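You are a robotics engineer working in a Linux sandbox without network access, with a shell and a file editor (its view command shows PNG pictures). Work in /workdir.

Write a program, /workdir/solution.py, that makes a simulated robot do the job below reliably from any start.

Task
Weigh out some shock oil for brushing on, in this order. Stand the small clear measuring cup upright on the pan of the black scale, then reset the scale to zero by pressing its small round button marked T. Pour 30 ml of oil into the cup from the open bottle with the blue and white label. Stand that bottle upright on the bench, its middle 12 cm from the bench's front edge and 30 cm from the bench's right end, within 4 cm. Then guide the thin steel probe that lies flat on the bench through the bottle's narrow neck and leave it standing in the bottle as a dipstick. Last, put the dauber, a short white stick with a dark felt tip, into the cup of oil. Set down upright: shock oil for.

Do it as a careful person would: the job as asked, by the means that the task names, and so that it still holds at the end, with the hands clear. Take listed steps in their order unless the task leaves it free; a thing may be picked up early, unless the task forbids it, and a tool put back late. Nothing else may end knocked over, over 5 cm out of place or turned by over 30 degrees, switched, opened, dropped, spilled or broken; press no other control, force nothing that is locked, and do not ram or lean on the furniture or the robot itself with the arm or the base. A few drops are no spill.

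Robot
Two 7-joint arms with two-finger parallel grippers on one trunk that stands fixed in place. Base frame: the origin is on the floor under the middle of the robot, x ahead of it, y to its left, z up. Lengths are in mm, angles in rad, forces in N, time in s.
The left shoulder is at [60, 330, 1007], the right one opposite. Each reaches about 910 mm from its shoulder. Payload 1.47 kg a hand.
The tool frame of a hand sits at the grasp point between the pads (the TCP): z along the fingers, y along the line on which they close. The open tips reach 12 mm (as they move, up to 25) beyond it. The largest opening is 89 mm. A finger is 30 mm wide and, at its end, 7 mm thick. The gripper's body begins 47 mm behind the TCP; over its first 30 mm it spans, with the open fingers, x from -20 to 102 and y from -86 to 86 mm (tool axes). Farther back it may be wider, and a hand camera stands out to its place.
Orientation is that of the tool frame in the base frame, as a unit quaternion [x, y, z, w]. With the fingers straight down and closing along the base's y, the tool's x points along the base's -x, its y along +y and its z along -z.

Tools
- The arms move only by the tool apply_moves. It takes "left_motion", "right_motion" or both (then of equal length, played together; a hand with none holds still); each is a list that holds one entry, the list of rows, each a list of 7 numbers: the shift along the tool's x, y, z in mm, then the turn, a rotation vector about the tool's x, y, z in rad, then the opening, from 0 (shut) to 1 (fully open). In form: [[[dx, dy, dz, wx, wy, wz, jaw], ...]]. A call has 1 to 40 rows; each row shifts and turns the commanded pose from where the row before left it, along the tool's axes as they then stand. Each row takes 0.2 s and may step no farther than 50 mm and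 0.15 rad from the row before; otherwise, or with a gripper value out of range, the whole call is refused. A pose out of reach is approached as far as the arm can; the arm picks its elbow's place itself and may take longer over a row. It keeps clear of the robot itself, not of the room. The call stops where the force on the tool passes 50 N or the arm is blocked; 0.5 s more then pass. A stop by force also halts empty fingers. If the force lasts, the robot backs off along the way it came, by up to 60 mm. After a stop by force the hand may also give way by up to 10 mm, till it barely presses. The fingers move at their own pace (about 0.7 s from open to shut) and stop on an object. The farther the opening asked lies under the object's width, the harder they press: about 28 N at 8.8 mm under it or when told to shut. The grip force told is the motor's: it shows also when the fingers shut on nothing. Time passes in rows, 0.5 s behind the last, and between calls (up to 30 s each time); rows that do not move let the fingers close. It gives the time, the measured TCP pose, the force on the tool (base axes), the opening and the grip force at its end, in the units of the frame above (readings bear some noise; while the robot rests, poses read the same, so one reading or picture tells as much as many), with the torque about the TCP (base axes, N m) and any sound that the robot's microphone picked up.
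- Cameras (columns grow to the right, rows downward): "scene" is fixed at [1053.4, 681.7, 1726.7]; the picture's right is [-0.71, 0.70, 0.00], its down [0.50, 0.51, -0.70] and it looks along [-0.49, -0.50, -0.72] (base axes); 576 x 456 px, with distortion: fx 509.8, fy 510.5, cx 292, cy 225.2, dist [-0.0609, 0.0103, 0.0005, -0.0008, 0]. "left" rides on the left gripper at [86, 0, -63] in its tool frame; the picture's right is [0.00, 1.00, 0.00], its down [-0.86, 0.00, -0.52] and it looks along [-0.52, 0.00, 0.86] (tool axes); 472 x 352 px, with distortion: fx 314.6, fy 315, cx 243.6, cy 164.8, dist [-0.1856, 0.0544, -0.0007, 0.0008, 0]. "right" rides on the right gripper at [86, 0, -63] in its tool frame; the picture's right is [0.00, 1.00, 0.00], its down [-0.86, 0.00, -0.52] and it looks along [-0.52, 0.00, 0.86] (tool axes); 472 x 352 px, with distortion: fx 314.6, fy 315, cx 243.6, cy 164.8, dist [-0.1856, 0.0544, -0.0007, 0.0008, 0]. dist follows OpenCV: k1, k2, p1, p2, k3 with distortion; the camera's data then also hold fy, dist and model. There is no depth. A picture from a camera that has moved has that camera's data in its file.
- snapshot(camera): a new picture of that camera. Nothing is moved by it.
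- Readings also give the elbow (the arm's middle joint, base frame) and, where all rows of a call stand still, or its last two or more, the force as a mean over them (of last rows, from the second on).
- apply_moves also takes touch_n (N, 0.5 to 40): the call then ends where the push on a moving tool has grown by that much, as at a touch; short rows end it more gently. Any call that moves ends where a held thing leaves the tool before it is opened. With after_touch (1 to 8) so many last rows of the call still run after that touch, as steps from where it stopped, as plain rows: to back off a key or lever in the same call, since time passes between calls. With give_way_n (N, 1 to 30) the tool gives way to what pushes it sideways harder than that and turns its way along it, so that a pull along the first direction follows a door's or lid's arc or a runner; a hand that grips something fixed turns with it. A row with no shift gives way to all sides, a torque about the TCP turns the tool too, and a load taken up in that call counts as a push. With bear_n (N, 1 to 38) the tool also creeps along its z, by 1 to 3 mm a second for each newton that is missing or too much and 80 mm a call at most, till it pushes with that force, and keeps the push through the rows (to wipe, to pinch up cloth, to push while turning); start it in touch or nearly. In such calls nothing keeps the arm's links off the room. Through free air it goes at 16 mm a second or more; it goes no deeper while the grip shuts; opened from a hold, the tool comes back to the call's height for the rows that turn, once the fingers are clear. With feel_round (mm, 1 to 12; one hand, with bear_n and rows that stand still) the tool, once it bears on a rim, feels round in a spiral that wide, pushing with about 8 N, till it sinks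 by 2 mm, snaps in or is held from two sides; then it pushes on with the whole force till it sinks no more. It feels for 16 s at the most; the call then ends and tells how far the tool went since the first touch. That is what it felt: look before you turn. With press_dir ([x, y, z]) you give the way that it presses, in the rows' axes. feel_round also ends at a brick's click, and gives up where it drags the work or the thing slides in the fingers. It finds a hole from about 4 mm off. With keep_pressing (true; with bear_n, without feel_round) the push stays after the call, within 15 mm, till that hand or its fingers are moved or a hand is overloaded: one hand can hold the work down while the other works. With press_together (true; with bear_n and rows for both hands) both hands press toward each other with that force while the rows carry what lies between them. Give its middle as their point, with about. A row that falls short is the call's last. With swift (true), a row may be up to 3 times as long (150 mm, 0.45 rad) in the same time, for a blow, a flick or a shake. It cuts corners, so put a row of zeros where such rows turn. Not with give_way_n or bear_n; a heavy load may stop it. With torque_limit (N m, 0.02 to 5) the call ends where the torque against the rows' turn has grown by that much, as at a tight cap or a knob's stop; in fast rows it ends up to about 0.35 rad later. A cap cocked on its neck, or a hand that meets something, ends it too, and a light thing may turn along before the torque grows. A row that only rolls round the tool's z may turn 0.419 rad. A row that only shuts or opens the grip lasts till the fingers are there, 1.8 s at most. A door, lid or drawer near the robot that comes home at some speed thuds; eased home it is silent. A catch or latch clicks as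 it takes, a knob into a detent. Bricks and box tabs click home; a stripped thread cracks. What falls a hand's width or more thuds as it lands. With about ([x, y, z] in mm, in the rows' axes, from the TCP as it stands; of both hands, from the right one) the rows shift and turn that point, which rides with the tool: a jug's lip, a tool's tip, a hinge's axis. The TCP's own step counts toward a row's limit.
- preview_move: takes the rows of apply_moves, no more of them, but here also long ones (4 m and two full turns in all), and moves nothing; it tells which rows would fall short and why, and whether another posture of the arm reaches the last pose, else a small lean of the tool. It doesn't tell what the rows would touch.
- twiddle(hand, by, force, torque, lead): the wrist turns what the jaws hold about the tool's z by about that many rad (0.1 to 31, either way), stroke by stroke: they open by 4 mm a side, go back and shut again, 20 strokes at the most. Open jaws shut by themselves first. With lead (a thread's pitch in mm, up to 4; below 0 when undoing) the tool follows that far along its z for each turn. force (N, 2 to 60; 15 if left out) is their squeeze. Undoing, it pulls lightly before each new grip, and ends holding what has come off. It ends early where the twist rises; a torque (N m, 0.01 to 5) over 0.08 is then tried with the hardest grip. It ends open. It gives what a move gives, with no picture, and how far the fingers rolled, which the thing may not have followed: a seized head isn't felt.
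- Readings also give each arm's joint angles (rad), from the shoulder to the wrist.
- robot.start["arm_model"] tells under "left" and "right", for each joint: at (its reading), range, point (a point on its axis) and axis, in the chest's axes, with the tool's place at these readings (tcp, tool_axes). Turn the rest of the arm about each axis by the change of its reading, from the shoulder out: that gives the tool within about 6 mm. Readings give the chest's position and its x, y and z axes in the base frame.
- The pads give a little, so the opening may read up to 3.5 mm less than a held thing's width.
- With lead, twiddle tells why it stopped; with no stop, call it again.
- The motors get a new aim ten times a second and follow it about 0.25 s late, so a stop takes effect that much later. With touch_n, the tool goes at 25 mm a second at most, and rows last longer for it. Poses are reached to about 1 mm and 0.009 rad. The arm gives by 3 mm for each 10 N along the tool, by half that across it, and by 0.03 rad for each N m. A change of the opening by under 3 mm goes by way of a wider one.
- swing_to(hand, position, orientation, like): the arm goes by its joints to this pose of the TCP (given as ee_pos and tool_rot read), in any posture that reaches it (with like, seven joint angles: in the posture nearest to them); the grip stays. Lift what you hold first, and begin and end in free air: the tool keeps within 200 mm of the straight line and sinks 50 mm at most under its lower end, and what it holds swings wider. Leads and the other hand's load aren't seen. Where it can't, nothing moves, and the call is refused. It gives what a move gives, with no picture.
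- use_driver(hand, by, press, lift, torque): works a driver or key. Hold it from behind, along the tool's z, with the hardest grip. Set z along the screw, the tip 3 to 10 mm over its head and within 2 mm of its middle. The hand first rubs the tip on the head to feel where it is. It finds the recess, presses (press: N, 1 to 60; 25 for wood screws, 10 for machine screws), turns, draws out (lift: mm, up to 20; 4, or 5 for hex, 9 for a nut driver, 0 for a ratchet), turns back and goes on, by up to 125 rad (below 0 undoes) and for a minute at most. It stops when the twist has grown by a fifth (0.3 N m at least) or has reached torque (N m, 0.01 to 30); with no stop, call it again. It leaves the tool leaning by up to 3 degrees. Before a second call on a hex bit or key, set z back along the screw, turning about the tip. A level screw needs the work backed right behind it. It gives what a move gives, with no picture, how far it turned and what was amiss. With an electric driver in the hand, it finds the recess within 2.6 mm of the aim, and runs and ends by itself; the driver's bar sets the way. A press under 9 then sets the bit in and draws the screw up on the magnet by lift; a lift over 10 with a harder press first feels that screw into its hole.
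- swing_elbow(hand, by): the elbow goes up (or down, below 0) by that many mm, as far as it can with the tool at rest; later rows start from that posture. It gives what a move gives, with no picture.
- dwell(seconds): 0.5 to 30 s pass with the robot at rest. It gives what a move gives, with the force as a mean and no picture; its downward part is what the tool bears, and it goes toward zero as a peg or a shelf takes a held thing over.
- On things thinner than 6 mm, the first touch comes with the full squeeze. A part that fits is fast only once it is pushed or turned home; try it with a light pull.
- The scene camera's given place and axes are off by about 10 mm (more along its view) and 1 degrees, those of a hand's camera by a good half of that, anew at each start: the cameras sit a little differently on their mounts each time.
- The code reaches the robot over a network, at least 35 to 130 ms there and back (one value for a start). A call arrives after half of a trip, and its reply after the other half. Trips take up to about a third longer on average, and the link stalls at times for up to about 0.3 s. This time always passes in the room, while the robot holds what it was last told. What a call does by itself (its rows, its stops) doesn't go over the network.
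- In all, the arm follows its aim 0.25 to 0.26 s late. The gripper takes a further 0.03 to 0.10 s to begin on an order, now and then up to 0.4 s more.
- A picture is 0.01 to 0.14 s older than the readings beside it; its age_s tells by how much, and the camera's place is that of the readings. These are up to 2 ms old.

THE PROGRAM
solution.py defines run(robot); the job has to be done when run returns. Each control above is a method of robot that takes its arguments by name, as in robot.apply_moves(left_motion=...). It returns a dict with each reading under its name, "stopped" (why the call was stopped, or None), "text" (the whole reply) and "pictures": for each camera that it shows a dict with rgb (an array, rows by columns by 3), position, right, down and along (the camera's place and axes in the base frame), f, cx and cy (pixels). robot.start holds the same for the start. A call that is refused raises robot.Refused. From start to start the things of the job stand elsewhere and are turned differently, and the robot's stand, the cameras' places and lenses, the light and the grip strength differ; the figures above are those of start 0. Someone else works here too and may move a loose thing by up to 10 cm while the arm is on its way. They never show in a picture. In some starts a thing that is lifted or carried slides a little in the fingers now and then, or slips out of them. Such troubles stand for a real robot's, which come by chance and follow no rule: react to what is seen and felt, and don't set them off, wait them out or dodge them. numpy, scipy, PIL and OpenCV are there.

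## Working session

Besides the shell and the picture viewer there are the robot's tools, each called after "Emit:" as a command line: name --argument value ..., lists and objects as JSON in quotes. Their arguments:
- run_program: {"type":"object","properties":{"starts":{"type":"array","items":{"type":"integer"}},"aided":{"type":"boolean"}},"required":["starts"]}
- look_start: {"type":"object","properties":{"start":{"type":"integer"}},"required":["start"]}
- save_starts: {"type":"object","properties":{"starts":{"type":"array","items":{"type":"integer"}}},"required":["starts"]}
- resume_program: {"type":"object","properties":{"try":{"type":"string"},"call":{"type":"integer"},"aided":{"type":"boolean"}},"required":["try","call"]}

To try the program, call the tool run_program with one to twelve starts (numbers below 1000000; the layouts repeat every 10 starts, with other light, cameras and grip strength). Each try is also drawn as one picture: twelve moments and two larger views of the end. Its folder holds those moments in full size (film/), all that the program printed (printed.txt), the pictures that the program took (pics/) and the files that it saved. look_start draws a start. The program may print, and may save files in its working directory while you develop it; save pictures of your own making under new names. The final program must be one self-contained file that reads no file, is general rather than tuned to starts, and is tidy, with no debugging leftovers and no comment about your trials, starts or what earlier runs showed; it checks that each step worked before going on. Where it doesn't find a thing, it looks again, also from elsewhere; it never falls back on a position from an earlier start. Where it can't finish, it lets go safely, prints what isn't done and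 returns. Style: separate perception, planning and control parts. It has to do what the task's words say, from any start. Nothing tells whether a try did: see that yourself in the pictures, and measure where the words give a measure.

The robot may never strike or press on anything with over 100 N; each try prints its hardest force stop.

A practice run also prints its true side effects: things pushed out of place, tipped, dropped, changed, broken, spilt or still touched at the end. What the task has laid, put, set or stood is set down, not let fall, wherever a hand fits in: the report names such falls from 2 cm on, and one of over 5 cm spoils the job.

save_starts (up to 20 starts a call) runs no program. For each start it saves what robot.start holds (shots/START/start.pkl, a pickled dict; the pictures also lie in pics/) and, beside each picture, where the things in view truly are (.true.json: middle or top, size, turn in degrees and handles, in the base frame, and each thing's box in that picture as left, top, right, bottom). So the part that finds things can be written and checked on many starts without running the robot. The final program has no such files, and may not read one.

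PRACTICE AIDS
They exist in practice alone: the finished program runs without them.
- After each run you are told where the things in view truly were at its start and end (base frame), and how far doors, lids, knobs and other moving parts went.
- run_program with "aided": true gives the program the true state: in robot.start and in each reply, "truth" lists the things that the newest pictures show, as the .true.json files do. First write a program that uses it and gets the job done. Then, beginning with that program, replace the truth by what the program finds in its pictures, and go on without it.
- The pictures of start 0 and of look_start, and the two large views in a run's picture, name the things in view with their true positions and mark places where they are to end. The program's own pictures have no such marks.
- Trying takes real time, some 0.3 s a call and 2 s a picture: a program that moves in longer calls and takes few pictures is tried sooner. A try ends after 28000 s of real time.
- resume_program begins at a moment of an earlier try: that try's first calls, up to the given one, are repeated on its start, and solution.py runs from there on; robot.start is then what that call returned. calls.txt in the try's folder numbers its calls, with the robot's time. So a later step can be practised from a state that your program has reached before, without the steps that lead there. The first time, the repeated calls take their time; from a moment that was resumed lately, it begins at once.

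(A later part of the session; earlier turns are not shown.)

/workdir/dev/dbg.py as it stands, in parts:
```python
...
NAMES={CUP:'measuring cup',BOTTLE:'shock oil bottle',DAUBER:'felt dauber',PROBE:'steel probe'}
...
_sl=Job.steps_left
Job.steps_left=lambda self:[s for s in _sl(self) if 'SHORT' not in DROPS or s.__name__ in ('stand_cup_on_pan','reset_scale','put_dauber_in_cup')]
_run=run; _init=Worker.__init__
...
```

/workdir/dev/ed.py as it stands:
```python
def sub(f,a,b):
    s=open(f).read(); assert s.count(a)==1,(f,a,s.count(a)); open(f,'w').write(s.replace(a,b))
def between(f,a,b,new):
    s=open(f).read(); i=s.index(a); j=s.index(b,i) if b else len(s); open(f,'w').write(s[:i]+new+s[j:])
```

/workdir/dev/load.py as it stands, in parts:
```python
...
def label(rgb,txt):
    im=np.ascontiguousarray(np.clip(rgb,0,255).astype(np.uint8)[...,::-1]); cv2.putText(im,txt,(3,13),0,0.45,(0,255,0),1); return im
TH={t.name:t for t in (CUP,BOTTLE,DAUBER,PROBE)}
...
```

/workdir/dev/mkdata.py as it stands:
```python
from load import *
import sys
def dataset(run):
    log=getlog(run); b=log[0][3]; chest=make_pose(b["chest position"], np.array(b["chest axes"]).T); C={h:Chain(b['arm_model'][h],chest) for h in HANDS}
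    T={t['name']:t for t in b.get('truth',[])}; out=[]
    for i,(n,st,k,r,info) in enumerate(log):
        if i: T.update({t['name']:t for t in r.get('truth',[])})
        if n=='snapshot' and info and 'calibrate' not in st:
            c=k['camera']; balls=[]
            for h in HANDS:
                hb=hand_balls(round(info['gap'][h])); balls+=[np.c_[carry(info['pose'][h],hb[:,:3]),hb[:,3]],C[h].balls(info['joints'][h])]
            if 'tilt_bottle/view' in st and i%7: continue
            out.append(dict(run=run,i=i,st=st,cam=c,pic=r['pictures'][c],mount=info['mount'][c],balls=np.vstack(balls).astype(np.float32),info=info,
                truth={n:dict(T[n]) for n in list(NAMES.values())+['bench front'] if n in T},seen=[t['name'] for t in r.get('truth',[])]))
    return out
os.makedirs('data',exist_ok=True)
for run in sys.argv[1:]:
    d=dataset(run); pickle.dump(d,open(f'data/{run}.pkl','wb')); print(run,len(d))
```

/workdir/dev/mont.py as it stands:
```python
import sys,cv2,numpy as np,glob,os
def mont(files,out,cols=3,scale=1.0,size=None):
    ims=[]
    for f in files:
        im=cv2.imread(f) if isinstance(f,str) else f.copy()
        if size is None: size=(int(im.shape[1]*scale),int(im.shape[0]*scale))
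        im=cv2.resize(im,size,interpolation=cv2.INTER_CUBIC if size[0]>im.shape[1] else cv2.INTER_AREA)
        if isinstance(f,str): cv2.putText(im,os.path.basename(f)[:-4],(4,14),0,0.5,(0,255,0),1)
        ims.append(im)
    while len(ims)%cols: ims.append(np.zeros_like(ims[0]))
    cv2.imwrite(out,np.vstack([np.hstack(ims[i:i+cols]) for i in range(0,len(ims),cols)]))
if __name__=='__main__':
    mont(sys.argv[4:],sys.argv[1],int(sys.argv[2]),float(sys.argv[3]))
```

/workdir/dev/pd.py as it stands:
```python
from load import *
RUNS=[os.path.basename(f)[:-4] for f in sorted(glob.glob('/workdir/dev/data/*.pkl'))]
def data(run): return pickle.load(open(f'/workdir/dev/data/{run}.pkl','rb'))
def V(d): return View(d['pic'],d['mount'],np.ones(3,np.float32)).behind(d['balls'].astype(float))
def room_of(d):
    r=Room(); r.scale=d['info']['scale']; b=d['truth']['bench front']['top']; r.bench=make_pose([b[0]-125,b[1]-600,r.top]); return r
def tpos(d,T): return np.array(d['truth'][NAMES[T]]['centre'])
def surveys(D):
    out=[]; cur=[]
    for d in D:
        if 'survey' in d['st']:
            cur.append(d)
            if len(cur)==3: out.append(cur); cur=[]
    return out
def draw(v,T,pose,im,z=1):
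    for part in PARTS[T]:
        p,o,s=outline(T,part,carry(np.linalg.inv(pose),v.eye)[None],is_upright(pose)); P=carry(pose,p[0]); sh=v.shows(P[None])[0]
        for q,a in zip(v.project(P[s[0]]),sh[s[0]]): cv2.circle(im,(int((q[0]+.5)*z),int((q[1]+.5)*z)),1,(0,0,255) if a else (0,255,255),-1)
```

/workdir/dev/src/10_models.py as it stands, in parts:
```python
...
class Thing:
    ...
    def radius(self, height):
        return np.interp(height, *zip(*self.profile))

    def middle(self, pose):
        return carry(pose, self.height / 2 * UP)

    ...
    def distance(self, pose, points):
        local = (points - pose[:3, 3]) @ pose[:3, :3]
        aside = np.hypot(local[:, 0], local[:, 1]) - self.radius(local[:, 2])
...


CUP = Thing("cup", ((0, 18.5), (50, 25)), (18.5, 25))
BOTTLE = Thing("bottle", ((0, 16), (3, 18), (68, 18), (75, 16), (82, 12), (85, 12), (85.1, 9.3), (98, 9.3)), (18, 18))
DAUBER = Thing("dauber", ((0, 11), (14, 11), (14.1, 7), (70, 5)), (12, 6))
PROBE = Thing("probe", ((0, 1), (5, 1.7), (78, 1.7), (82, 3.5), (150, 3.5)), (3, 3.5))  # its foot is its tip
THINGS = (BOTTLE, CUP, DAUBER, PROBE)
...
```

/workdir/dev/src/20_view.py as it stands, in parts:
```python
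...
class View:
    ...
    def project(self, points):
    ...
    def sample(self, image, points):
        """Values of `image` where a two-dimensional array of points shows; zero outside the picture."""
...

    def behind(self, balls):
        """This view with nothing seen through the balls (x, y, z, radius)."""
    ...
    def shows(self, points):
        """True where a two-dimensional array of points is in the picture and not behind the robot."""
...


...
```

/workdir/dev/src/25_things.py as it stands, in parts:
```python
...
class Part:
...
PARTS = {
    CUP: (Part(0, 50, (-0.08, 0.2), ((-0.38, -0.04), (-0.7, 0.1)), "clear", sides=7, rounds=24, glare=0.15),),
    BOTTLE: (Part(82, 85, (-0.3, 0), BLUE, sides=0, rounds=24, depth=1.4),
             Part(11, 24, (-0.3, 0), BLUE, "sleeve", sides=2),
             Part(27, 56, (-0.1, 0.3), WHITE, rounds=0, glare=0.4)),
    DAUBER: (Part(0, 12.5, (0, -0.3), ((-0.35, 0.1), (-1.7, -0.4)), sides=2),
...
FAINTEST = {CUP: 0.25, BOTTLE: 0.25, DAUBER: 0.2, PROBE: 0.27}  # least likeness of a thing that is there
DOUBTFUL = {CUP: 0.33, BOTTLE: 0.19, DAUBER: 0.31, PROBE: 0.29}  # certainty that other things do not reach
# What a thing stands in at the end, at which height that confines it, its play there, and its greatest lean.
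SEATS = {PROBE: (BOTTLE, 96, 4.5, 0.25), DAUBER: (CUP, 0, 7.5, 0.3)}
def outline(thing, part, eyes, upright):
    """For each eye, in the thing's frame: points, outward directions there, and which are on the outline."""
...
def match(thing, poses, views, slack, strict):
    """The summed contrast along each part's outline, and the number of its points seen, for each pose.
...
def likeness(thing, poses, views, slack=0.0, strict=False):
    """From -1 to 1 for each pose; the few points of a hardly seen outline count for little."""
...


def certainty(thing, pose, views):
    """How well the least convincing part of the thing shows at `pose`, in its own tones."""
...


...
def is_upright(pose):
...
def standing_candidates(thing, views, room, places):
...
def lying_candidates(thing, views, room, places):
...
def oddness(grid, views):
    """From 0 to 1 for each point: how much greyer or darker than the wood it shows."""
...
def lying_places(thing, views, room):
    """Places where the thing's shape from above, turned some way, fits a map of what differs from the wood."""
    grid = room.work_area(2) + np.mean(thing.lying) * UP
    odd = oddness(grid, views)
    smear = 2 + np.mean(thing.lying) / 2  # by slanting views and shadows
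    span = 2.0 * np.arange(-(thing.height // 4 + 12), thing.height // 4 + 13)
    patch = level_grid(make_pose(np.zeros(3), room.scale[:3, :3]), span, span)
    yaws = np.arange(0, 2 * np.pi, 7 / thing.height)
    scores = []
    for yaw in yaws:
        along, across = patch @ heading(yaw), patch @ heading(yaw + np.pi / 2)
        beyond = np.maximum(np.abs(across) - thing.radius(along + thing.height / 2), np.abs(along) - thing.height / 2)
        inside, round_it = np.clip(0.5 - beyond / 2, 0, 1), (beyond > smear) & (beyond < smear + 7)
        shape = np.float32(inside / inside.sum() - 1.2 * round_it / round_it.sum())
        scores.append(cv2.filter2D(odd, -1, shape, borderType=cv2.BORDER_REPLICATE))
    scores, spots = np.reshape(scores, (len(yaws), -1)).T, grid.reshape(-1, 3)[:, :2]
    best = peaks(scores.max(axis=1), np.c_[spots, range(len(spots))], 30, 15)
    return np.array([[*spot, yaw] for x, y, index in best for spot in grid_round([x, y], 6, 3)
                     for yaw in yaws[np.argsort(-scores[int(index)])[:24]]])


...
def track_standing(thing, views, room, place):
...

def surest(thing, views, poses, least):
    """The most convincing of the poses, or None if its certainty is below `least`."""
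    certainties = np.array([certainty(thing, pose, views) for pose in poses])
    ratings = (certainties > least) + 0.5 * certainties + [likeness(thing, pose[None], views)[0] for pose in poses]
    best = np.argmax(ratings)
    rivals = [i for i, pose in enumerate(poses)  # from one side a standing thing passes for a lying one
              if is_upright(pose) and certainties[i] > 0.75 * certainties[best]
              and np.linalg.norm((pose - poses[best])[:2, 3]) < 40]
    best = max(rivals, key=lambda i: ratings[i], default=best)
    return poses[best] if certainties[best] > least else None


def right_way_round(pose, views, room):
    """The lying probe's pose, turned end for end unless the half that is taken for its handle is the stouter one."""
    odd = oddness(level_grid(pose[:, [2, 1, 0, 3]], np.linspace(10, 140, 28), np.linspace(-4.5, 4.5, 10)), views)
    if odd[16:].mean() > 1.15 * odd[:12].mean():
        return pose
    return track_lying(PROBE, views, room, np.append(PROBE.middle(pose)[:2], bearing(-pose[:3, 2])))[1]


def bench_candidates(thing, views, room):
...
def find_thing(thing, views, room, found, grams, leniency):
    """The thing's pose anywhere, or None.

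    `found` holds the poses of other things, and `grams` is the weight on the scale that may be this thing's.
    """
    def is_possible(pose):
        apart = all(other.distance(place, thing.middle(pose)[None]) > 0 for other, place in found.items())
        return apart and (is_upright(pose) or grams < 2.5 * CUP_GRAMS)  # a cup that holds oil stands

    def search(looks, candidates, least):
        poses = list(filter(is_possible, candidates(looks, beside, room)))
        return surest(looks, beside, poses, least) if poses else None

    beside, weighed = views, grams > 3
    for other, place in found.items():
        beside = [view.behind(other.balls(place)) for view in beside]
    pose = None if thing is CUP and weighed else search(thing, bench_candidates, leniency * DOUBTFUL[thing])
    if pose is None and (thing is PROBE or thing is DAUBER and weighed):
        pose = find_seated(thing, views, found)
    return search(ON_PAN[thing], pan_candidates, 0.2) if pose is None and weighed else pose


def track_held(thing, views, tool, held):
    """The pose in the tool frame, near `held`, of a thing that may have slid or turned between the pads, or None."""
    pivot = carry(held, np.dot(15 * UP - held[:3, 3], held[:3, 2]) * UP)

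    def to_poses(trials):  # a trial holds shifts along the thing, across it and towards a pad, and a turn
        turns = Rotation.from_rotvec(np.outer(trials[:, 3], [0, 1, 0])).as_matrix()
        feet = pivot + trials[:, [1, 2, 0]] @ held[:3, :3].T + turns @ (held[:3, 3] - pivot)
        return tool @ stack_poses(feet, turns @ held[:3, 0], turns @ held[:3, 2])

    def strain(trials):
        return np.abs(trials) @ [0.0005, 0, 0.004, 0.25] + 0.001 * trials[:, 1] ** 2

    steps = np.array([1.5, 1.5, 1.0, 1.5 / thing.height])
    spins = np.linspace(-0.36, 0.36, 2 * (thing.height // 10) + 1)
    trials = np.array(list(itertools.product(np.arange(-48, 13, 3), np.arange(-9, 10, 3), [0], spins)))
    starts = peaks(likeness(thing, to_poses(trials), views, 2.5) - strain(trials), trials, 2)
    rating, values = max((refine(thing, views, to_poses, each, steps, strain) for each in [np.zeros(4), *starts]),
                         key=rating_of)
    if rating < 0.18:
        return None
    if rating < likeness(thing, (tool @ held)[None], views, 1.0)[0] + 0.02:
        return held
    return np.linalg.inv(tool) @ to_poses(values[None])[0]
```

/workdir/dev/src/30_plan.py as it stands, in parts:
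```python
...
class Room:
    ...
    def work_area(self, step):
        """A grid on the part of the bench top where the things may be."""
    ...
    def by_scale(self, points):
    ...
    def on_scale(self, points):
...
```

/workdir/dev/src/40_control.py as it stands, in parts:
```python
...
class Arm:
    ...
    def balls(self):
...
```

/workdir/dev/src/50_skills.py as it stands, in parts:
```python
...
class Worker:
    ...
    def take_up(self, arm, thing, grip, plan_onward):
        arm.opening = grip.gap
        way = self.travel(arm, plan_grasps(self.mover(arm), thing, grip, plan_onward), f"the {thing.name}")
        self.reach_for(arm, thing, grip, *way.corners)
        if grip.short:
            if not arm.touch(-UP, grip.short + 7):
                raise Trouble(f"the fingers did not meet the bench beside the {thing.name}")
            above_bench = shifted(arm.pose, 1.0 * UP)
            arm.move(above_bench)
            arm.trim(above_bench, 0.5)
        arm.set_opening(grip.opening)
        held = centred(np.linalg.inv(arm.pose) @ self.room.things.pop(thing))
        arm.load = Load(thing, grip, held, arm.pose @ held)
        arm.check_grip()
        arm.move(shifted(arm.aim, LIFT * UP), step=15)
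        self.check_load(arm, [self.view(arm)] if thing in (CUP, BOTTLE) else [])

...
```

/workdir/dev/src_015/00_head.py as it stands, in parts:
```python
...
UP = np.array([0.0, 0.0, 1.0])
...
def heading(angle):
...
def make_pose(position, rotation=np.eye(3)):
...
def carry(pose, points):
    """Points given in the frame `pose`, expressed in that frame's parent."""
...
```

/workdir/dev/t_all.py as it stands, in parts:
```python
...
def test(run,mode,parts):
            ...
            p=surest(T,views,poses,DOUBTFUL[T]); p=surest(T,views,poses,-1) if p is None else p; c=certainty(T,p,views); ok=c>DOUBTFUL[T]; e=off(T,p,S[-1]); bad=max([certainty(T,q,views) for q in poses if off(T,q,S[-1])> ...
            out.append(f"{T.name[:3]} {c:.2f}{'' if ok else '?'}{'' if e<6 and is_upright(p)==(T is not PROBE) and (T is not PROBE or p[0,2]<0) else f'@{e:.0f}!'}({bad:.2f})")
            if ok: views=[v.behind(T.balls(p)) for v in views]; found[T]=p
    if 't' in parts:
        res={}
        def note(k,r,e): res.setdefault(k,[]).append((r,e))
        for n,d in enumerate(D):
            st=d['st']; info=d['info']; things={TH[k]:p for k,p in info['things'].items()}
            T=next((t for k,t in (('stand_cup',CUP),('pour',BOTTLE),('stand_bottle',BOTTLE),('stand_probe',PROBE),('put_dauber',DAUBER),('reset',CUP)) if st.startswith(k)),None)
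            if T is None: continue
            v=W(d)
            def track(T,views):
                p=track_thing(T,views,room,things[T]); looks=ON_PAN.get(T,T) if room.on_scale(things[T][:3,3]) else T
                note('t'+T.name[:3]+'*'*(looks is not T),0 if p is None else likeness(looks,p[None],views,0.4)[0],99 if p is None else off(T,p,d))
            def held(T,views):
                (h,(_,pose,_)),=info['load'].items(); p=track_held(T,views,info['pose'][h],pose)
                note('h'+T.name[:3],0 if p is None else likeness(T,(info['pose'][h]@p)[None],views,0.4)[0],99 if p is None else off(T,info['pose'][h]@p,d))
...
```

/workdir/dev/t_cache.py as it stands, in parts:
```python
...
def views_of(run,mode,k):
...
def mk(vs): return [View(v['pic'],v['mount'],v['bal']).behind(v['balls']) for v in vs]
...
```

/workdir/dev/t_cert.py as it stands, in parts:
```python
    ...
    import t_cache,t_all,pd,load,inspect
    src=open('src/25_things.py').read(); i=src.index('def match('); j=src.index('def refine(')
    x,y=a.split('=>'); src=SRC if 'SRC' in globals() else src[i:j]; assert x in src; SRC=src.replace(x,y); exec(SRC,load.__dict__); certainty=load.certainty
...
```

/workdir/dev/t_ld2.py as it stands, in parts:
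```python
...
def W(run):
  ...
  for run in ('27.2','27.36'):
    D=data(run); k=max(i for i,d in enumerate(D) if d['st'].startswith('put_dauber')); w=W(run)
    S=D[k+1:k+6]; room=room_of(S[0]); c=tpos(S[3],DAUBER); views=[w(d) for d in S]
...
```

View /workdir/tmp/m.png

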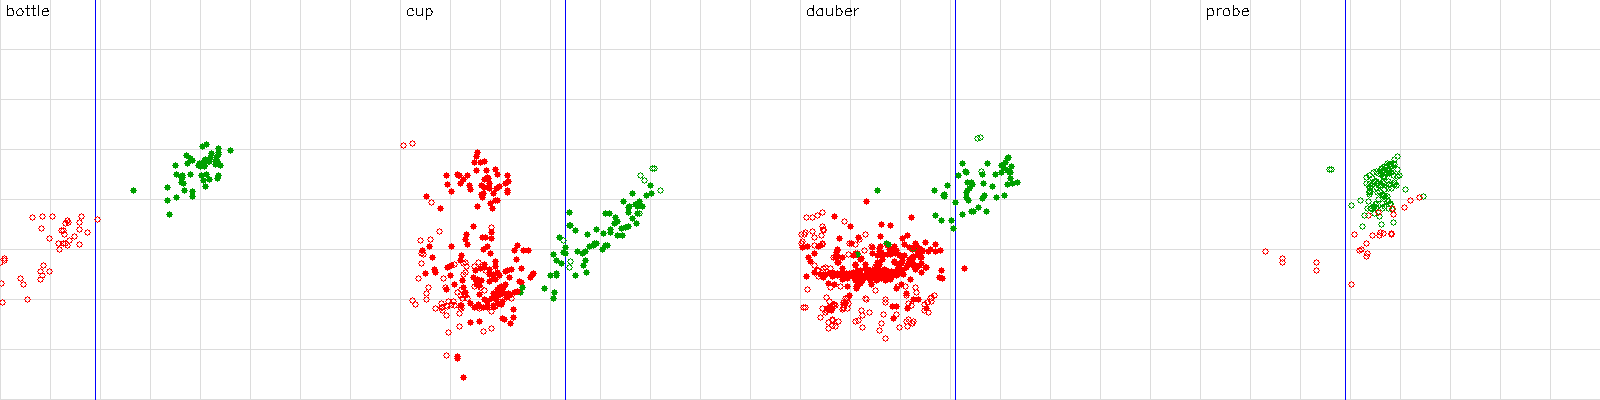

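```bash
cd /workdir/dev; export OMP_NUM_THREADS=1 OPENBLAS_NUM_THREADS=1; python - <<'EOF'
import pickle
R=pickle.load(open('/workdir/tmp/cl.pkl','rb'))
print('probe false',[(f,round(c,2),round(l,2),'true',[(round(c2,2),round(l2,2)) for n2,f2,ok2,c2,l2,u2 in R if n2==n and f2==f and ok2][:1]) for n,f,ok,c,l,u in R if n=='probe' and not ok and c>0.29 and l>0.3])
for nm in ('bottle','cup','dauber','probe'):
    best={}
    for n,f,ok,c,l,u in R:
        if n==nm: best[f]=max(best.get(f,(0,0)),(round(c,2),round(l,2)) if ok else (0,0))
    print(nm,[(f,*map(float,v)) for f,v in sorted(best.items(),key=lambda e:sum(e[1]))[:7]])
EOF
```

```text
probe false [('26.108:none:0', np.float64(0.41), np.float64(0.38), 'true', [(np.float64(0.38), np.float64(0.46))]), ('26.128:none:0', np.float64(0.31), np.float64(0.33), 'true', [(np.float64(0.38), np.float64(0.47))]), ('26.14:none:0', np.float64(0.36), np.float64(0.33), 'true', [(np.float64(0.39), np.float64(0.47))]), ('26.158:none:0', np.float64(0.38), np.float64(0.38), 'true', [(np.float64(0.36), np.float64(0.44))]), ('26.27:none:0', np.float64(0.44), np.float64(0.41), 'true', [(np.float64(0.38), np.float64(0.45))]), ('26.27:none:0', np.float64(0.34), np.float64(0.33), 'true', [(np.float64(0.38), np.float64(0.45))]), ('27.2:none:3', np.float64(0.38), np.float64(0.33), 'true', []), ('27.2:none:3', np.float64(0.38), np.float64(0.33), 'true', []), ('27.2:none:3', np.float64(0.37), np.float64(0.33), 'true', []), ('27.36:none:1', np.float64(0.32), np.float64(0.3), 'true', [(np.float64(0.38), np.float64(0.47))]), ('27.36:none:4', np.float64(0.36), np.float64(0.33), 'true', []), ('28.49:none:0', np.float64(0.42), np.float64(0.4), 'true', [(np.float64(0.38), np.float64(0.46))]), ('28.49:none:0', np.float64(0.33), np.float64(0.31), 'true', [(np.float64(0.38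), np.float64(0.46))]), ('29.53:bright:0', np.float64(0.39), np.float64(0.37), 'true', [(np.float64(0.37), np.float64(0.46))]), ('29.53:burntL:0', np.float64(0.36), np.float64(0.38), 'true', [(np.float64(0.36), np.float64(0.46))]), ('29.53:none:0', np.float64(0.34), np.float64(0.37), 'true', [(np.float64(0.36), np.float64(0.46))])]
bottle [('15.12:none:1', 0.0, 0.0), ('18.0:none:1', 0.27, 0.42), ('20.20:blur:0', 0.34, 0.37), ('20.20:burntL:0', 0.34, 0.4), ('20.20:none:0', 0.35, 0.4), ('20.19:burntL:0', 0.34, 0.43), ('29.50:none:0', 0.37, 0.42)]
cup [('20.21:burntL:0', 0.31, 0.28), ('20.22:grain:0', 0.36, 0.29), ('20.20:burntL:0', 0.32, 0.33), ('20.22:none:0', 0.36, 0.3), ('20.18:burntL:0', 0.37, 0.3), ('20.20:blur:0', 0.38, 0.31), ('26.108:none:0', 0.35, 0.34)]
dauber [('29.53:burntL:0', 0.23, 0.3), ('14.9:none:0', 0.16, 0.42), ('20.18:burntL:0', 0.27, 0.37), ('26.108:none:0', 0.28, 0.36), ('20.21:burntL:0', 0.31, 0.34), ('20.20:burntL:0', 0.3, 0.36), ('28.49:none:0', 0.27, 0.42)]
probe [('27.2:none:3', 0.0, 0.0), ('27.36:none:4', 0.0, 0.0), ('20.21:blur:0', 0.36, 0.35), ('27.34:none:3', 0.26, 0.46), ('20.19:blur:0', 0.36, 0.37), ('20.18:blur:0', 0.39, 0.35), ('20.21:bright:0', 0.35, 0.39)]
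```

```bash
cd /workdir/dev; export OMP_NUM_THREADS=1 OPENBLAS_NUM_THREADS=1; cat > t_fp.py <<'EOF'
from t_cache import *
ims=[]
for f in ('26.27:none:0','28.49:none:0','27.2:none:3','29.53:none:0'):
    vs,out=pickle.load(open(f'/workdir/tmp/cache/{f}.pkl','rb')); views=mk(vs); o=out['probe']
    p=max([p for p in o['poses'] if PROBE.distance(p,o['tp'][None])[0]>25],key=lambda p:certainty(PROBE,p,views)); c=PROBE.middle(p)
    for v in views:
        q=v.project(c)
        if v.shows(c[None,None])[0,0]:
            im=cv2.resize(np.clip(v.rgb,0,255).astype(np.uint8)[...,::-1],None,fx=2,fy=2,interpolation=cv2.INTER_CUBIC); draw(v,PROBE,p,im,2)
            ims.append(label(cv2.warpAffine(im,np.float32([[1,0,150-q[0]*2],[0,1,150-q[1]*2]]),(300,300))[...,::-1],f"{f} {c[:2].round()}"))
n=4
cv2.imwrite('/workdir/tmp/m.png',np.vstack([np.hstack((ims+[np.zeros_like(ims[0])]*n)[i:i+n]) for i in range(0,len(ims),n)]))
EOF
python t_fp.py
```

```text
(no output)
```

View /workdir/tmp/m.png

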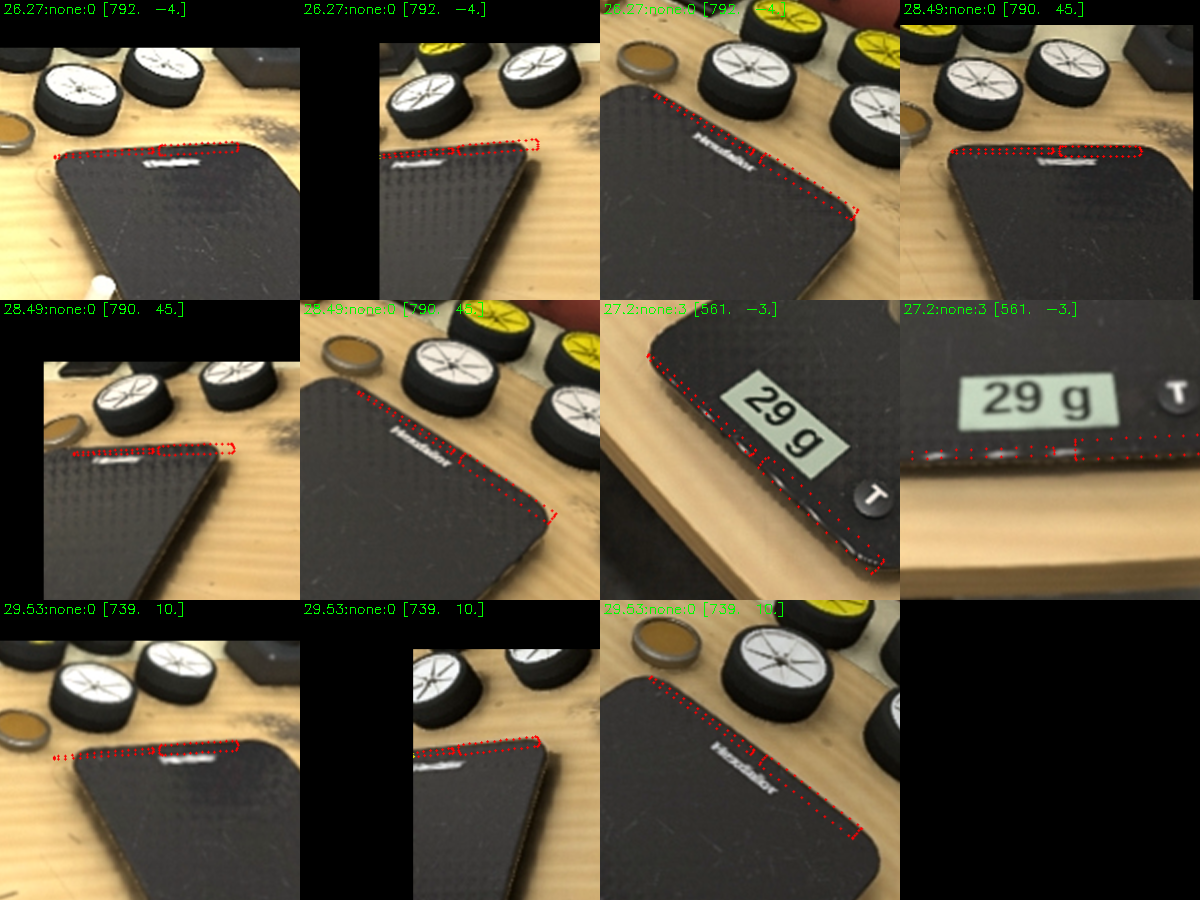

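```bash
cd /workdir/dev; export OMP_NUM_THREADS=1 OPENBLAS_NUM_THREADS=1; python - <<'EOF'
from ed import *
f='src/25_things.py'
sub(f,"""    smear = 2 + np.mean(thing.lying) / 2  # by slanting views and shadows
""","""    smear = 1.5 + np.mean(thing.lying) / 2      # by slanting views and shadows
    aloofness = 2.0 if thing is PROBE else 1.2  # the probe needs wood on both sides, or any edge would do
""")
sub(f,"- 1.2 * round_it / round_it.sum())","- aloofness * round_it / round_it.sum())")
sub(f,"""DOUBTFUL = {CUP: 0.33, BOTTLE: 0.19, DAUBER: 0.31, PROBE: 0.29}  # certainty that other things do not reach
""","""# A certainty and a likeness; other things do not reach both.
DOUBTFUL = {CUP: (0.33, 0.22), BOTTLE: (0.21, 0.3), DAUBER: (0.27, 0.34), PROBE: (0.27, 0.31)}
""")
between(f,'def surest(','def right_way_round','''def surest(thing, views, poses, least):
    """The most convincing of the poses, or None if its certainty and its likeness are not above `least`."""
    certainties = np.array([certainty(thing, pose, views) for pose in poses])
    likenesses = np.array([likeness(thing, pose[None], views)[0] for pose in poses])
    passes = (certainties > least[0]) & (likenesses > least[1])
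    ratings = passes + 0.5 * certainties + likenesses
    best = np.argmax(ratings)
    rivals = [i for i, pose in enumerate(poses)  # from one side a standing thing passes for a lying one
              if is_upright(pose) and certainties[i] > 0.75 * certainties[best]
              and np.linalg.norm((pose - poses[best])[:2, 3]) < 40]
    best = max(rivals, key=lambda i: ratings[i], default=best)
    return poses[best] if passes[best] else None


''')
sub(f,"""    pose = None if thing is CUP and weighed else search(thing, bench_candidates, leniency * DOUBTFUL[thing])
""","""    least = np.multiply(leniency, DOUBTFUL[thing])
    pose = None if thing is CUP and weighed else search(thing, bench_candidates, least)
""")
sub(f,"pan_candidates, 0.2) if","pan_candidates, (0.2, 0.2)) if")
EOF
cat > t_sv.py <<'EOF'
from t_cache import *
def one(a):
    run,mode,ks=a.split(':'); ks=[int(k) for k in ks.split(',')]; views=[]; found={}; out=[]
    for n,(k,len_) in enumerate(zip(ks,(1,.9,.8))):
        S,vs=views_of(run,mode,k); views+=mk(vs); room=room_of(S[0]); tr=S[-1]['truth']
        for T in THINGS:
            if T in found: continue
            tp=tpos(S[-1],T); grams=0 if not room.on_scale(tp) else 8
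            p=find_thing(T,views,room,found,grams,len_)
            if p is None: out.append(f'{T.name}-miss{n}')
            else:
                found[T]=p; e=np.linalg.norm(T.middle(p)-tp)
                if e>7 or is_upright(p)!=(tr[NAMES[T]]['tilt']<25 and tp[2]>870): out.append(f'{T.name}-WRONG{e:.0f}{"s" if is_upright(p) else "l"}')
        if len(found)==4: break
    print(a,*out,flush=True)
if __name__=='__main__':
    with Pool(2) as P: P.map(one,sys.argv[1:],chunksize=1)
EOF
time python t_sv.py 29.53:none:0,1 29.53:bright:0,1 29.53:burntL:0,1 29.59:none:0,1 29.59:burntL:0,1 26.108:none:0,1 26.27:none:0 28.49:none:0,1 27.2:none:3,4,5 27.36:none:1 27.36:none:4,5,6 27.34:none:3,4 27.33:none:1 15.12:none:1 17.1:none:1 17.3:none:1 18.0:none:1 19.2:none:1 19.2:none:2 14.9:none:0 20.18:burntL:0 20.21:burntL:0 20.21:blur:0 20.22:grain:0 28.41:none:1,2,3 28.41:none:7,8,9
```

```text
29.53:bright:0,1
29.53:none:0,1
29.59:none:0,1
29.53:burntL:0,1 dauber-miss0
29.59:burntL:0,1
26.108:none:0,1
26.27:none:0
28.49:none:0,1 dauber-miss0
27.2:none:3,4,5
27.36:none:1
27.36:none:4,5,6
27.33:none:1
27.34:none:3,4 probe-miss0
17.1:none:1
15.12:none:1 bottle-miss0
17.3:none:1
18.0:none:1
19.2:none:1
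19.2:none:2
14.9:none:0 dauber-miss0
20.18:burntL:0
20.21:burntL:0 cup-miss0
20.21:blur:0
20.22:grain:0
28.41:none:1,2,3 dauber-WRONG1126s
28.41:none:7,8,9 dauber-WRONG1127s
real	7m52.793s
user	14m32.021s
sys	0m29.420s
```

```bash
cd /workdir/dev; export OMP_NUM_THREADS=1 OPENBLAS_NUM_THREADS=1; cat > t_sv2.py <<'EOF'
from t_cache import *
def one(a):
    run,mode,ks=a.split(':'); views=[]; out=[]
    for k in [int(k) for k in ks.split(',')]:
        S,vs=views_of(run,mode,k); views+=mk(vs); room=room_of(S[0]); V2=views
        for T in (BOTTLE,CUP): V2=[v.behind(T.balls(make_pose(tpos(S[-1],T)-T.height/2*UP))) for v in V2]
        P=bench_candidates(DAUBER,V2,room); R=sorted([(min(certainty(DAUBER,p,V2)/0.27,likeness(DAUBER,p[None],V2)[0]/0.34),certainty(DAUBER,p,V2),likeness(DAUBER,p[None],V2)[0],room.by_scale(DAUBER.middle(p)).round()) for p in P],key=lambda e:-e[0])
        print(a,k,*[f'{a:.2f} ({b:.2f},{c:.2f}) {d}' for a,b,c,d in R[:2]],flush=True)
if __name__=='__main__':
    with Pool(2) as P: P.map(one,sys.argv[1:],chunksize=1)
EOF
python t_sv2.py 28.41:none:1,2,3 27.34:none:5,6,7
```

```text
27.34:none:5,6,7 5 0.92 (0.27,0.31) [297. 509.  17.] 0.78 (0.21,0.35) [303. 562.  17.]
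28.41:none:1,2,3 1 1.02 (0.30,0.35) [301. 509.  17.] 0.62 (0.17,0.34) [235. 665.  -9.]
27.34:none:5,6,7 6 0.92 (0.26,0.31) [297. 521.  17.] 0.91 (0.24,0.33) [297. 509.  17.]
28.41:none:1,2,3 2 1.03 (0.29,0.35) [301. 509.  17.] 0.76 (0.23,0.26) [294. 457.  17.]
27.34:none:5,6,7 7 0.76 (0.20,0.33) [297. 509.  17.] 0.73 (0.20,0.31) [297. 521.  17.]
28.41:none:1,2,3 3 0.88 (0.24,0.34) [300. 509.  17.] 0.78 (0.21,0.28) [293. 456.  17.]
```

```bash
cd /workdir/dev; export OMP_NUM_THREADS=1 OPENBLAS_NUM_THREADS=1; python t_cache.py 28.41:none:1 28.41:none:2 27.34:none:5 29.53:none:1; cat > t_g2.py <<'EOF'
from t_cache import *
for f in ('28.41:none:1','29.53:none:0','29.53:bright:0','26.108:none:0'):
    vs,out=pickle.load(open(f'/workdir/tmp/cache/{f}.pkl','rb')); views=mk(vs); o=out['dauber']
    P=o['poses']; far=[p for p in P if DAUBER.distance(p,o['tp'][None])[0]>25]; good=[p for p in P if np.linalg.norm(DAUBER.middle(p)-o['tp'])<7 and is_upright(p)]
    for nm,p in [('false',max(far,key=lambda p:certainty(DAUBER,p,views)+likeness(DAUBER,p[None],views)[0]))]+[('true',g) for g in good[:1]]:
        for v in views:
            t,n=match(DAUBER,p[None],[v],3.0,True)
            if n.sum():
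                pts,ow,s=outline(DAUBER,PARTS[DAUBER][1],carry(np.linalg.inv(p),v.eye)[None],is_upright(p)); pts=carry(p,pts); ow=ow@p[:3,:3].T
                x=v.sample(v.tones,pts-3*ow)[s]; x=x[x[:,2]>0]
                ring=p[:3,3]+19*np.array([[heading(a) for a in np.arange(16)*np.pi/8]])
                print(f,nm,(t/np.maximum(n,1))[0],n[0],'y',np.percentile(x[:,0],[15,50,85]),'b',np.percentile(x[:,1],[15,50,85]),'burnt',x[:,3].mean().round(2),'ring',oddness(ring,[v]).mean().round(2))
EOF
python t_g2.py
```

```text
28.41:none:1 false [0.49 0.43] [20. 13.] y [-0.48 -0.47 -0.35] b [-0.23  0.04  0.27] burnt 0.21 ring 0.87
28.41:none:1 false [0.3  0.48] [20. 11.] y [-0.47 -0.46 -0.43] b [-0.24  0.05  0.13] burnt 0.02 ring 0.86
29.53:none:0 false [0.52 0.48] [20. 11.] y [-0.49 -0.46 -0.32] b [-0.21  0.09  0.23] burnt 0.39 ring 0.88
29.53:none:0 false [0.37 0.32] [20. 24.] y [-0.47 -0.34 -0.24] b [-0.07  0.18  0.2 ] burnt 0.6 ring 0.87
29.53:none:0 true [0.   0.72] [ 0. 16.] y [-0.31 -0.23 -0.21] b [-0.19 -0.14  0.22] burnt 0.21 ring 0.12
29.53:none:0 true [0.5  0.62] [20. 24.] y [-0.29 -0.17 -0.12] b [-0.29 -0.22  0.3 ] burnt 0.21 ring 0.26
29.53:none:0 true [ 0.22 -0.07] [20. 16.] y [-0.08 -0.05 -0.03] b [-0.47 -0.38 -0.19] burnt 0.0 ring 0.35
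29.53:bright:0 false [0.53 0.37] [20. 13.] y [-0.49 -0.4  -0.11] b [-0.39 -0.07  0.2 ] burnt 0.47 ring 0.88
29.53:bright:0 false [0.4  0.29] [20. 24.] y [-0.47 -0.31 -0.27] b [-0.21  0.14  0.14] burnt 0.7 ring 0.86
29.53:bright:0 true [-0.1   0.55] [ 1. 16.] y [-0.25 -0.22 -0.11] b [-0.2  -0.15  0.2 ] burnt 0.34 ring 0.12
29.53:bright:0 true [0.53 0.62] [20. 24.] y [-0.31 -0.2  -0.14] b [-0.31 -0.24  0.13] burnt 0.21 ring 0.33
29.53:bright:0 true [0.27 0.27] [20. 16.] y [-0.15 -0.12 -0.06] b [-0.54 -0.45 -0.32] burnt 0.0 ring 0.56
26.108:none:0 false [0.28 0.48] [20. 13.] y [-0.5  -0.04  0.  ] b [-0.45  0.02  0.09] burnt 0.62 ring 0.92
26.108:none:0 false [0.21 0.45] [20. 23.] y [-0.36  0.    0.  ] b [-0.21  0.05  0.07] burnt 0.81 ring 0.92Traceback (most recent call last):
  File "/workdir/dev/t_g2.py", line 12, in <module>
    print(f,nm,(t/np.maximum(n,1))[0],n[0],'y',np.percentile(x[:,0],[15,50,85]),'b',np.percentile(x[:,1],[15,50,85]),'burnt',x[:,3].mean().round(2),'ring',oddness(ring,[v]).mean().round(2))
                                               ~~~~~~~~~~~~~^^^^^^^^^^^^^^^^^^^
    return _quantile_unchecked(
        a, q, axis, out, overwrite_input, method, keepdims, weights)
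    return _ureduce(a,
                    func=_quantile_ureduce_func,
    ...<5 lines>...
                    overwrite_input=overwrite_input,
                    method=method)
    r = func(a, **kwargs)
    result = _quantile(arr,
                       quantiles=q,
    ...<2 lines>...
                       out=out,
                       weights=wgt)
    slices_having_nans = np.isnan(arr[-1, ...])
                                  ~~~^^^^^^^^^
IndexError: index -1 is out of bounds for axis 0 with size 0
```

```bash
cd /workdir/dev; export OMP_NUM_THREADS=1 OPENBLAS_NUM_THREADS=1; cat > t_cert3.py <<'EOF'
from t_cache import *
def ev(f):
    vs,out=pickle.load(open(f,'rb')); V0=mk(vs); res=[]
    for nm,o in out.items():
        T=TH[nm]; views=V0
        if o['pan'] or T is PROBE: continue
        for n,q in o['found'].items(): views=[v.behind(TH[n].balls(q)) for v in views]
        for p in o['poses']:
            far=T.distance(p,o['tp'][None])[0]>25; ok=np.linalg.norm(T.middle(p)-o['tp'])<7 and is_upright(p)==o['up']
            ring=p[:3,3]+(T.radius(0)+9)*np.array([[heading(a) for a in np.arange(16)*np.pi/8]])
            if far or ok: res.append((nm,os.path.basename(f)[:-4],ok,min(certainty(T,p,views)/DOUBTFUL[T][0],likeness(T,p[None],views)[0]/DOUBTFUL[T][1]),oddness(ring,views).mean(),is_upright(p)))
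    return res
if __name__=='__main__':
    with Pool(2) as P: R=sum(P.map(ev,sorted(glob.glob('/workdir/tmp/cache/*.pkl'))),[])
    for nm in ('bottle','cup','dauber'):
        print(nm,'true ring',[(f,round(float(r),2)) for n,f,ok,s,r,u in sorted(R,key=lambda e:-e[4]) if n==nm and ok and u][:4])
        print('   false',[(f,round(float(s),2),round(float(r),2),'s' if u else 'l') for n,f,ok,s,r,u in sorted(R,key=lambda e:-e[3]) if n==nm and not ok and (r<0.7 or not u)][:7])
EOF
python t_cert3.py
```

```text
bottle true ring [('19.2:none:1', 0.52), ('20.20:bright:0', 0.52), ('27.34:none:5', 0.52), ('29.53:none:1', 0.51)]
   false [('29.59:none:0', 0.93, 0.75, 'l'), ('27.34:none:5', 0.87, 0.76, 'l'), ('29.50:none:0', 0.83, 0.78, 'l'), ('28.41:none:1', 0.81, 0.65, 'l'), ('29.59:bright:0', 0.77, 0.79, 'l'), ('27.33:none:1', 0.76, 0.8, 'l'), ('26.14:none:0', 0.75, 0.77, 'l')]
cup true ring [('12.4:none:0', 0.38), ('12.5:none:0', 0.37), ('12.7:none:0', 0.37), ('14.6:none:0', 0.37)]
   false [('19.0:none:0', 0.81, 0.23, 's'), ('19.0:none:0', 0.8, 0.22, 's'), ('20.21:bright:0', 0.79, 0.64, 's'), ('29.53:burntL:0', 0.78, 0.42, 's'), ('14.9:none:0', 0.75, 0.6, 's'), ('29.59:bright:0', 0.74, 0.58, 's'), ('18.0:none:1', 0.74, 0.27, 's')]
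dauber true ring [('20.20:bright:0', 0.55), ('20.20:bright:0', 0.47), ('19.0:none:0', 0.46), ('18.0:none:1', 0.45)]
   false [('20.19:blur:0', 0.82, 0.68, 's'), ('20.21:blur:0', 0.76, 0.67, 's'), ('20.27:none:0', 0.67, 0.15, 'l'), ('20.20:burntL:0', 0.67, 0.27, 'l'), ('26.108:none:0', 0.66, 0.19, 'l'), ('20.20:bright:0', 0.65, 0.36, 's'), ('20.20:bright:0', 0.63, 0.23, 'l')]
```

```bash
cd /workdir/dev; export OMP_NUM_THREADS=1 OPENBLAS_NUM_THREADS=1; python - <<'EOF'
from ed import *
f='src/25_things.py'
between(f,'def bench_candidates(','def pan_candidates','''def has_wood_round_it(thing, pose, views):
    ring = (thing.radius(0) + 9) * np.array([[heading(angle) for angle in np.arange(16) * np.pi / 8]])
    return oddness(pose[:3, 3] + ring, views).mean() < 0.7


def bench_candidates(thing, views, room):
    poses = lying_candidates(thing, views, room, lying_places(thing, views, room))
    if thing is PROBE:
        return [right_way_round(pose, views, room) for pose in poses]
    others = standing_candidates(thing, views, room, room.work_area(4).reshape(-1, 3)[:, :2])
    return poses + [pose for pose in others if has_wood_round_it(thing, pose, views)]


''')
EOF
python mkdata.py 29.51 29.52 29.54 29.55 29.56 29.58 29.60 29.61 > /dev/null; time python t_all.py t none 26.27 26.108 26.135 26.128 26.158 26.14 29.50 29.51 29.52 29.53 29.54 29.55 29.56 29.57 29.58 29.59 29.60 29.61
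```

```text
26.108  none  tcup 0.30/1  hcup 0.37/1  tcup* 0.40/4  tbot 0.37/0  hbot 0.28/2  tpro 0.38/2  hpro 0.43/1  tdau 0.32/1  hdau 0.26/1
26.27  none  tcup 0.40/1  hcup 0.26/1  tcup* 0.41/1  tbot 0.38/1  hbot 0.25/4  tpro 0.40/2  hpro 0.53/0  tdau 0.32/0  hdau 0.28/1
26.135  none  tcup 0.44/1  hcup 0.35/1  tcup* 0.41/3  tbot 0.38/1  hbot 0.19/4  tpro 0.40/2  hpro 0.52/3  tdau 0.30/1  hdau 0.35/1
26.128  none  tcup 0.44/1  hcup 0.40/2  tcup* 0.41/2  tbot 0.39/2  hbot 0.20/2  tpro 0.42/3  hpro 0.52/2  tdau 0.29/1  hdau 0.31/2
26.158  none  tcup 0.35/0  hcup 0.39/1  tcup* 0.37/2  tbot 0.38/1  hbot 0.17/2  tpro 0.36/2  hpro 0.47/2  tdau 0.29/1  hdau 0.25/1
26.14  none  tcup 0.43/0  hcup 0.40/1  tcup* 0.42/2  tbot 0.35/1  hbot 0.21/2  tpro 0.41/2  hpro 0.48/0  tdau 0.31/1  hdau 0.34/2
29.50  none  tcup 0.45/0  hcup 0.37/1  tcup* 0.41/3  tbot 0.34/1  hbot 0.30/2  tpro 0.38/2  hpro 0.48/1  tdau 0.39/1  hdau 0.33/2
29.51  none  tcup 0.41/1  hcup 0.32/1  tcup* 0.39/2  tbot 0.35/1  hbot 0.22/2  tpro 0.38/3  hpro 0.49/1  tdau 0.30/1  hdau 0.36/2
29.52  none  tcup 0.43/1  hcup 0.34/1  tcup* 0.39/2  tbot 0.37/1  hbot 0.22/1  tpro 0.38/2  hpro 0.48/1  tdau 0.22/1  hdau 0.33/5
29.53  none  tcup 0.00/99  hcup 0.25/1  tcup* 0.42/2  tbot 0.35/1  hbot 0.20/1  tpro 0.43/3  hpro 0.51/1  tdau 0.25/0  hdau 0.34/1
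29.54  none  tcup 0.47/1  hcup 0.42/1  tcup* 0.39/2  tbot 0.38/1  hbot 0.27/2  tpro 0.39/3  hpro 0.52/1  tdau 0.32/1  hdau 0.33/1
29.55  none  tcup 0.45/1  hcup 0.35/1  tcup* 0.38/3  tbot 0.37/1  hbot 0.29/4  tpro 0.38/1  hpro 0.50/2  tdau 0.30/0  hdau 0.26/1
29.56  none  tcup 0.46/0  hcup 0.36/1  tcup* 0.41/3  tbot 0.39/1  hbot 0.11/2  tpro 0.42/2  hpro 0.50/1  tdau 0.41/0  hdau 0.32/3
29.57  none  tcup 0.39/1  hcup 0.31/1  tcup* 0.38/2  tbot 0.37/1  hbot 0.23/1  tpro 0.38/3  hpro 0.45/3  tdau 0.30/0  hdau 0.24/1
29.58  none  tcup 0.44/1  hcup 0.33/1  tcup* 0.40/2  tbot 0.40/1  hbot 0.28/1  tpro 0.39/3  hpro 0.53/4  tdau 0.30/1  hdau 0.35/3
29.59  none  tcup 0.36/1  hcup 0.28/1  tcup* 0.39/3  tbot 0.38/1  hbot 0.29/1  tpro 0.35/3  hpro 0.47/1  tdau 0.29/1  hdau 0.30/1
29.60  none  tcup 0.44/0  hcup 0.32/1  tcup* 0.40/1  tbot 0.33/1  hbot 0.28/3  tpro 0.38/4  hpro 0.49/1  tdau 0.38/1  hdau 0.28/1
29.61  none  tcup 0.42/1  hcup 0.30/1  tcup* 0.41/2  tbot 0.34/1  hbot 0.29/2  tpro 0.36/3  hpro 0.49/3  tdau 0.32/1  hdau 0.24/1
real	1m19.126s
user	2m30.448s
sys	0m3.823s
```

```bash
cd /workdir/dev; export OMP_NUM_THREADS=1 OPENBLAS_NUM_THREADS=1; cat > t_mg.py <<'EOF'
from t_ld2 import *
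import load
cv2.setNumThreads(1)
src=open('src/25_things.py').read(); src=src[src.index('def track_held('):].replace('    if rating < 0.18:','    return rating,values\n    if rating < 0.18:').replace('def track_held','def th2'); exec(src)
def one(run):
    D=data(run); w=W(run); room=room_of(D[0]); H=[]; A={}; T0={}
    for n,d in enumerate(D):
        st=d['st']; info=d['info']; things={TH[k]:p for k,p in info['things'].items()}
        T=next((t for k,t in (('stand_cup',CUP),('pour',BOTTLE),('stand_bottle',BOTTLE),('stand_probe',PROBE),('put_dauber',DAUBER)) if st.startswith(k)),None)
        if T is BOTTLE and d['cam'] in info['load']:
            (h,(_,pose,_)),=info['load'].items(); r,v=th2(T,[w(d)],info['pose'][h],pose); H.append((round(r,2),d['i'],st[-22:],round(np.degrees(np.arccos((info['pose'][h]@pose)[2,2]))),v.round(2)))
        if T in (DAUBER,CUP) and 'reach_for' in st:
            v=[w(d)]; c=things[T][:3,3]; T0.setdefault(T.name,[]).append(round(track_standing(T,v,room,c)[0],2))
            for a in range(6):
                q=c+55*heading(a*1.05)
                if v[0].shows(q[None,None])[0,0] and not room.on_scale(q): A.setdefault(T.name,[]).append(round(track_standing(T,v,room,q)[0],2))
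    print(run,'held',sorted(H,key=lambda e:e[0])[:2],*[f'| {k} {np.array(T0[k])} absent {np.percentile(A[k],[50,80,100])}' for k in A],flush=True)
if __name__=='__main__':
    from multiprocessing import Pool
    with Pool(2) as P: P.map(one,sys.argv[1:],chunksize=1)
EOF
python t_mg.py 26.135 26.128 26.158 29.52 29.53 29.56 20.22 26.108 | sed 's/np.float64//g; s/array//g'
```

```text
26.128 held [((0.28), 196, 'r_oil/tilt_bottle/view', 88, ([ 1.5 , -1.88, -0.25, -0.03])), ((0.29), 154, 'r_oil/tilt_bottle/view', 77, ([-0.75,  3.  , -0.25,  0.07]))] | cup [0.44 0.44 0.45] absent [0.09 0.15 0.2 ] | dauber [0.41 0.39 0.29] absent [0.06 0.11 0.18]
26.135 held [((0.27), 196, 'r_oil/tilt_bottle/view', 90, ([-2.25, -1.5 , -1.25, -0.05])), ((0.28), 175, 'r_oil/tilt_bottle/view', 85, ([ 3.75, -1.5 , -1.25, -0.04]))] | cup [0.45 0.46 0.43] absent [0.09 0.11 0.12] | dauber [0.36 0.36 0.3 ] absent [0.04 0.05 0.07]
29.52 held [((0.31), 147, 'r_oil/tilt_bottle/view', 76, ([ 0.75,  0.  ,  0.5 , -0.  ])), ((0.31), 168, 'r_oil/tilt_bottle/view', 83, ([0.  , 0.  , 0.25, 0.  ]))] | cup [0.43 0.44 0.44] absent [0.08 0.1  0.11] | dauber [0.34 0.31 0.22] absent [0.04 0.06 0.06]
26.158 held [((0.22), 175, 'r_oil/tilt_bottle/view', 84, ([ 0.38,  0.75, -0.5 ,  0.02])), ((0.25), 196, 'r_oil/tilt_bottle/view', 89, ([-0.75, -0.75, -0.5 , -0.02]))] | cup [0.35 0.44 0.43] absent [0.09 0.14 0.22] | dauber [0.38 0.36 0.29] absent [0.05 0.1  0.18]
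29.56 held [((0.23), 147, 'r_oil/tilt_bottle/view', 79, ([ 4.88,  0.  , -0.75, -0.02])), ((0.23), 168, 'r_oil/tilt_bottle/view', 86, ([ 7.88,  0.38, -0.5 ,  0.  ]))] | cup [0.46 0.47 0.45] absent [0.08 0.12 0.13] | dauber [0.47 0.47 0.41] absent [0.04 0.04 0.06]
29.53 held [((0.3), 203, 'r_oil/tilt_bottle/view', 73, ([ 0.75,  0.  , -0.5 , -0.  ])), ((0.3), 245, 'r_oil/tilt_bottle/view', 86, ([ 0.75,  0.  , -0.75,  0.  ]))] | cup [0.44 0.07 0.37 0.4  0.38] absent [0.1  0.12 0.25] | dauber [0.37 0.34 0.25] absent [0.04 0.07 0.13]
20.22 held [((0.23), 182, 'r_oil/tilt_bottle/view', 81, ([ 2.25, -0.38,  0.25, -0.02])), ((0.24), 203, 'r_oil/tilt_bottle/view', 87, ([ 7.12, -0.75, -1.  ,  0.  ]))] | cup [0.44 0.46 0.43] absent [0.08 0.1  0.12] | dauber [0.34 0.31 0.22] absent [0.04 0.08 0.12]
26.108 held [((0.36), 168, 'r_oil/tilt_bottle/view', 76, ([-0.75,  0.38,  0.25, -0.  ])), ((0.39), 189, 'r_oil/tilt_bottle/view', 83, ([ 0.75, -0.75,  0.  , -0.02]))] | cup [0.3  0.37 0.4 ] absent [0.11 0.16 0.21] | dauber [0.37 0.32 0.35] absent [0.03 0.11 0.19]
```

```bash
cd /workdir/dev; export OMP_NUM_THREADS=1 OPENBLAS_NUM_THREADS=1; cat > t_hb.py <<'EOF'
from t_ld2 import *
ims=[]
for run,ids in (('29.56',(147,168)),('20.22',(203,)),('26.158',(175,))):
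    D=data(run); w=W(run)
    for d in D:
        if d['i'] in ids:
            info=d['info']; (h,(_,pose,_)),=info['load'].items(); v=w(d); tool=info['pose'][h]; p=track_held(BOTTLE,[v],tool,pose)
            tc=carry(np.linalg.inv(tool),tpos(d,BOTTLE)); print(run,d['i'],'prior-true',BOTTLE.middle(pose)-tc,'new-true',BOTTLE.middle(p)-tc,likeness(BOTTLE,(tool@pose)[None],[v],1.0),likeness(BOTTLE,(tool@p)[None],[v],0.4))
            for q in (pose,p):
                im=cv2.resize(np.clip(v.rgb,0,255).astype(np.uint8)[...,::-1],None,fx=1.5,fy=1.5); draw(v,BOTTLE,tool@q,im,1.5); ims.append(im[60:,170:540])
cv2.imwrite('/workdir/tmp/m.png',np.vstack([np.hstack(ims[i:i+4]) for i in (0,4)]))
EOF
python t_hb.py
```

```text
29.56 147 prior-true [-0.29  0.51 -1.45] new-true [-0.29  0.51 -1.45] [0.27] [0.14]
29.56 168 prior-true [-0.44  0.1  -0.78] new-true [-0.44  0.1  -0.78] [0.26] [0.12]
20.22 203 prior-true [0.67 0.35 0.11] new-true [ 6.65  1.35 -3.83] [0.15] [0.25]
26.158 175 prior-true [ 1.03 -0.01  0.37] new-true [ 1.03 -0.01  0.37] [0.27] [0.22]
```

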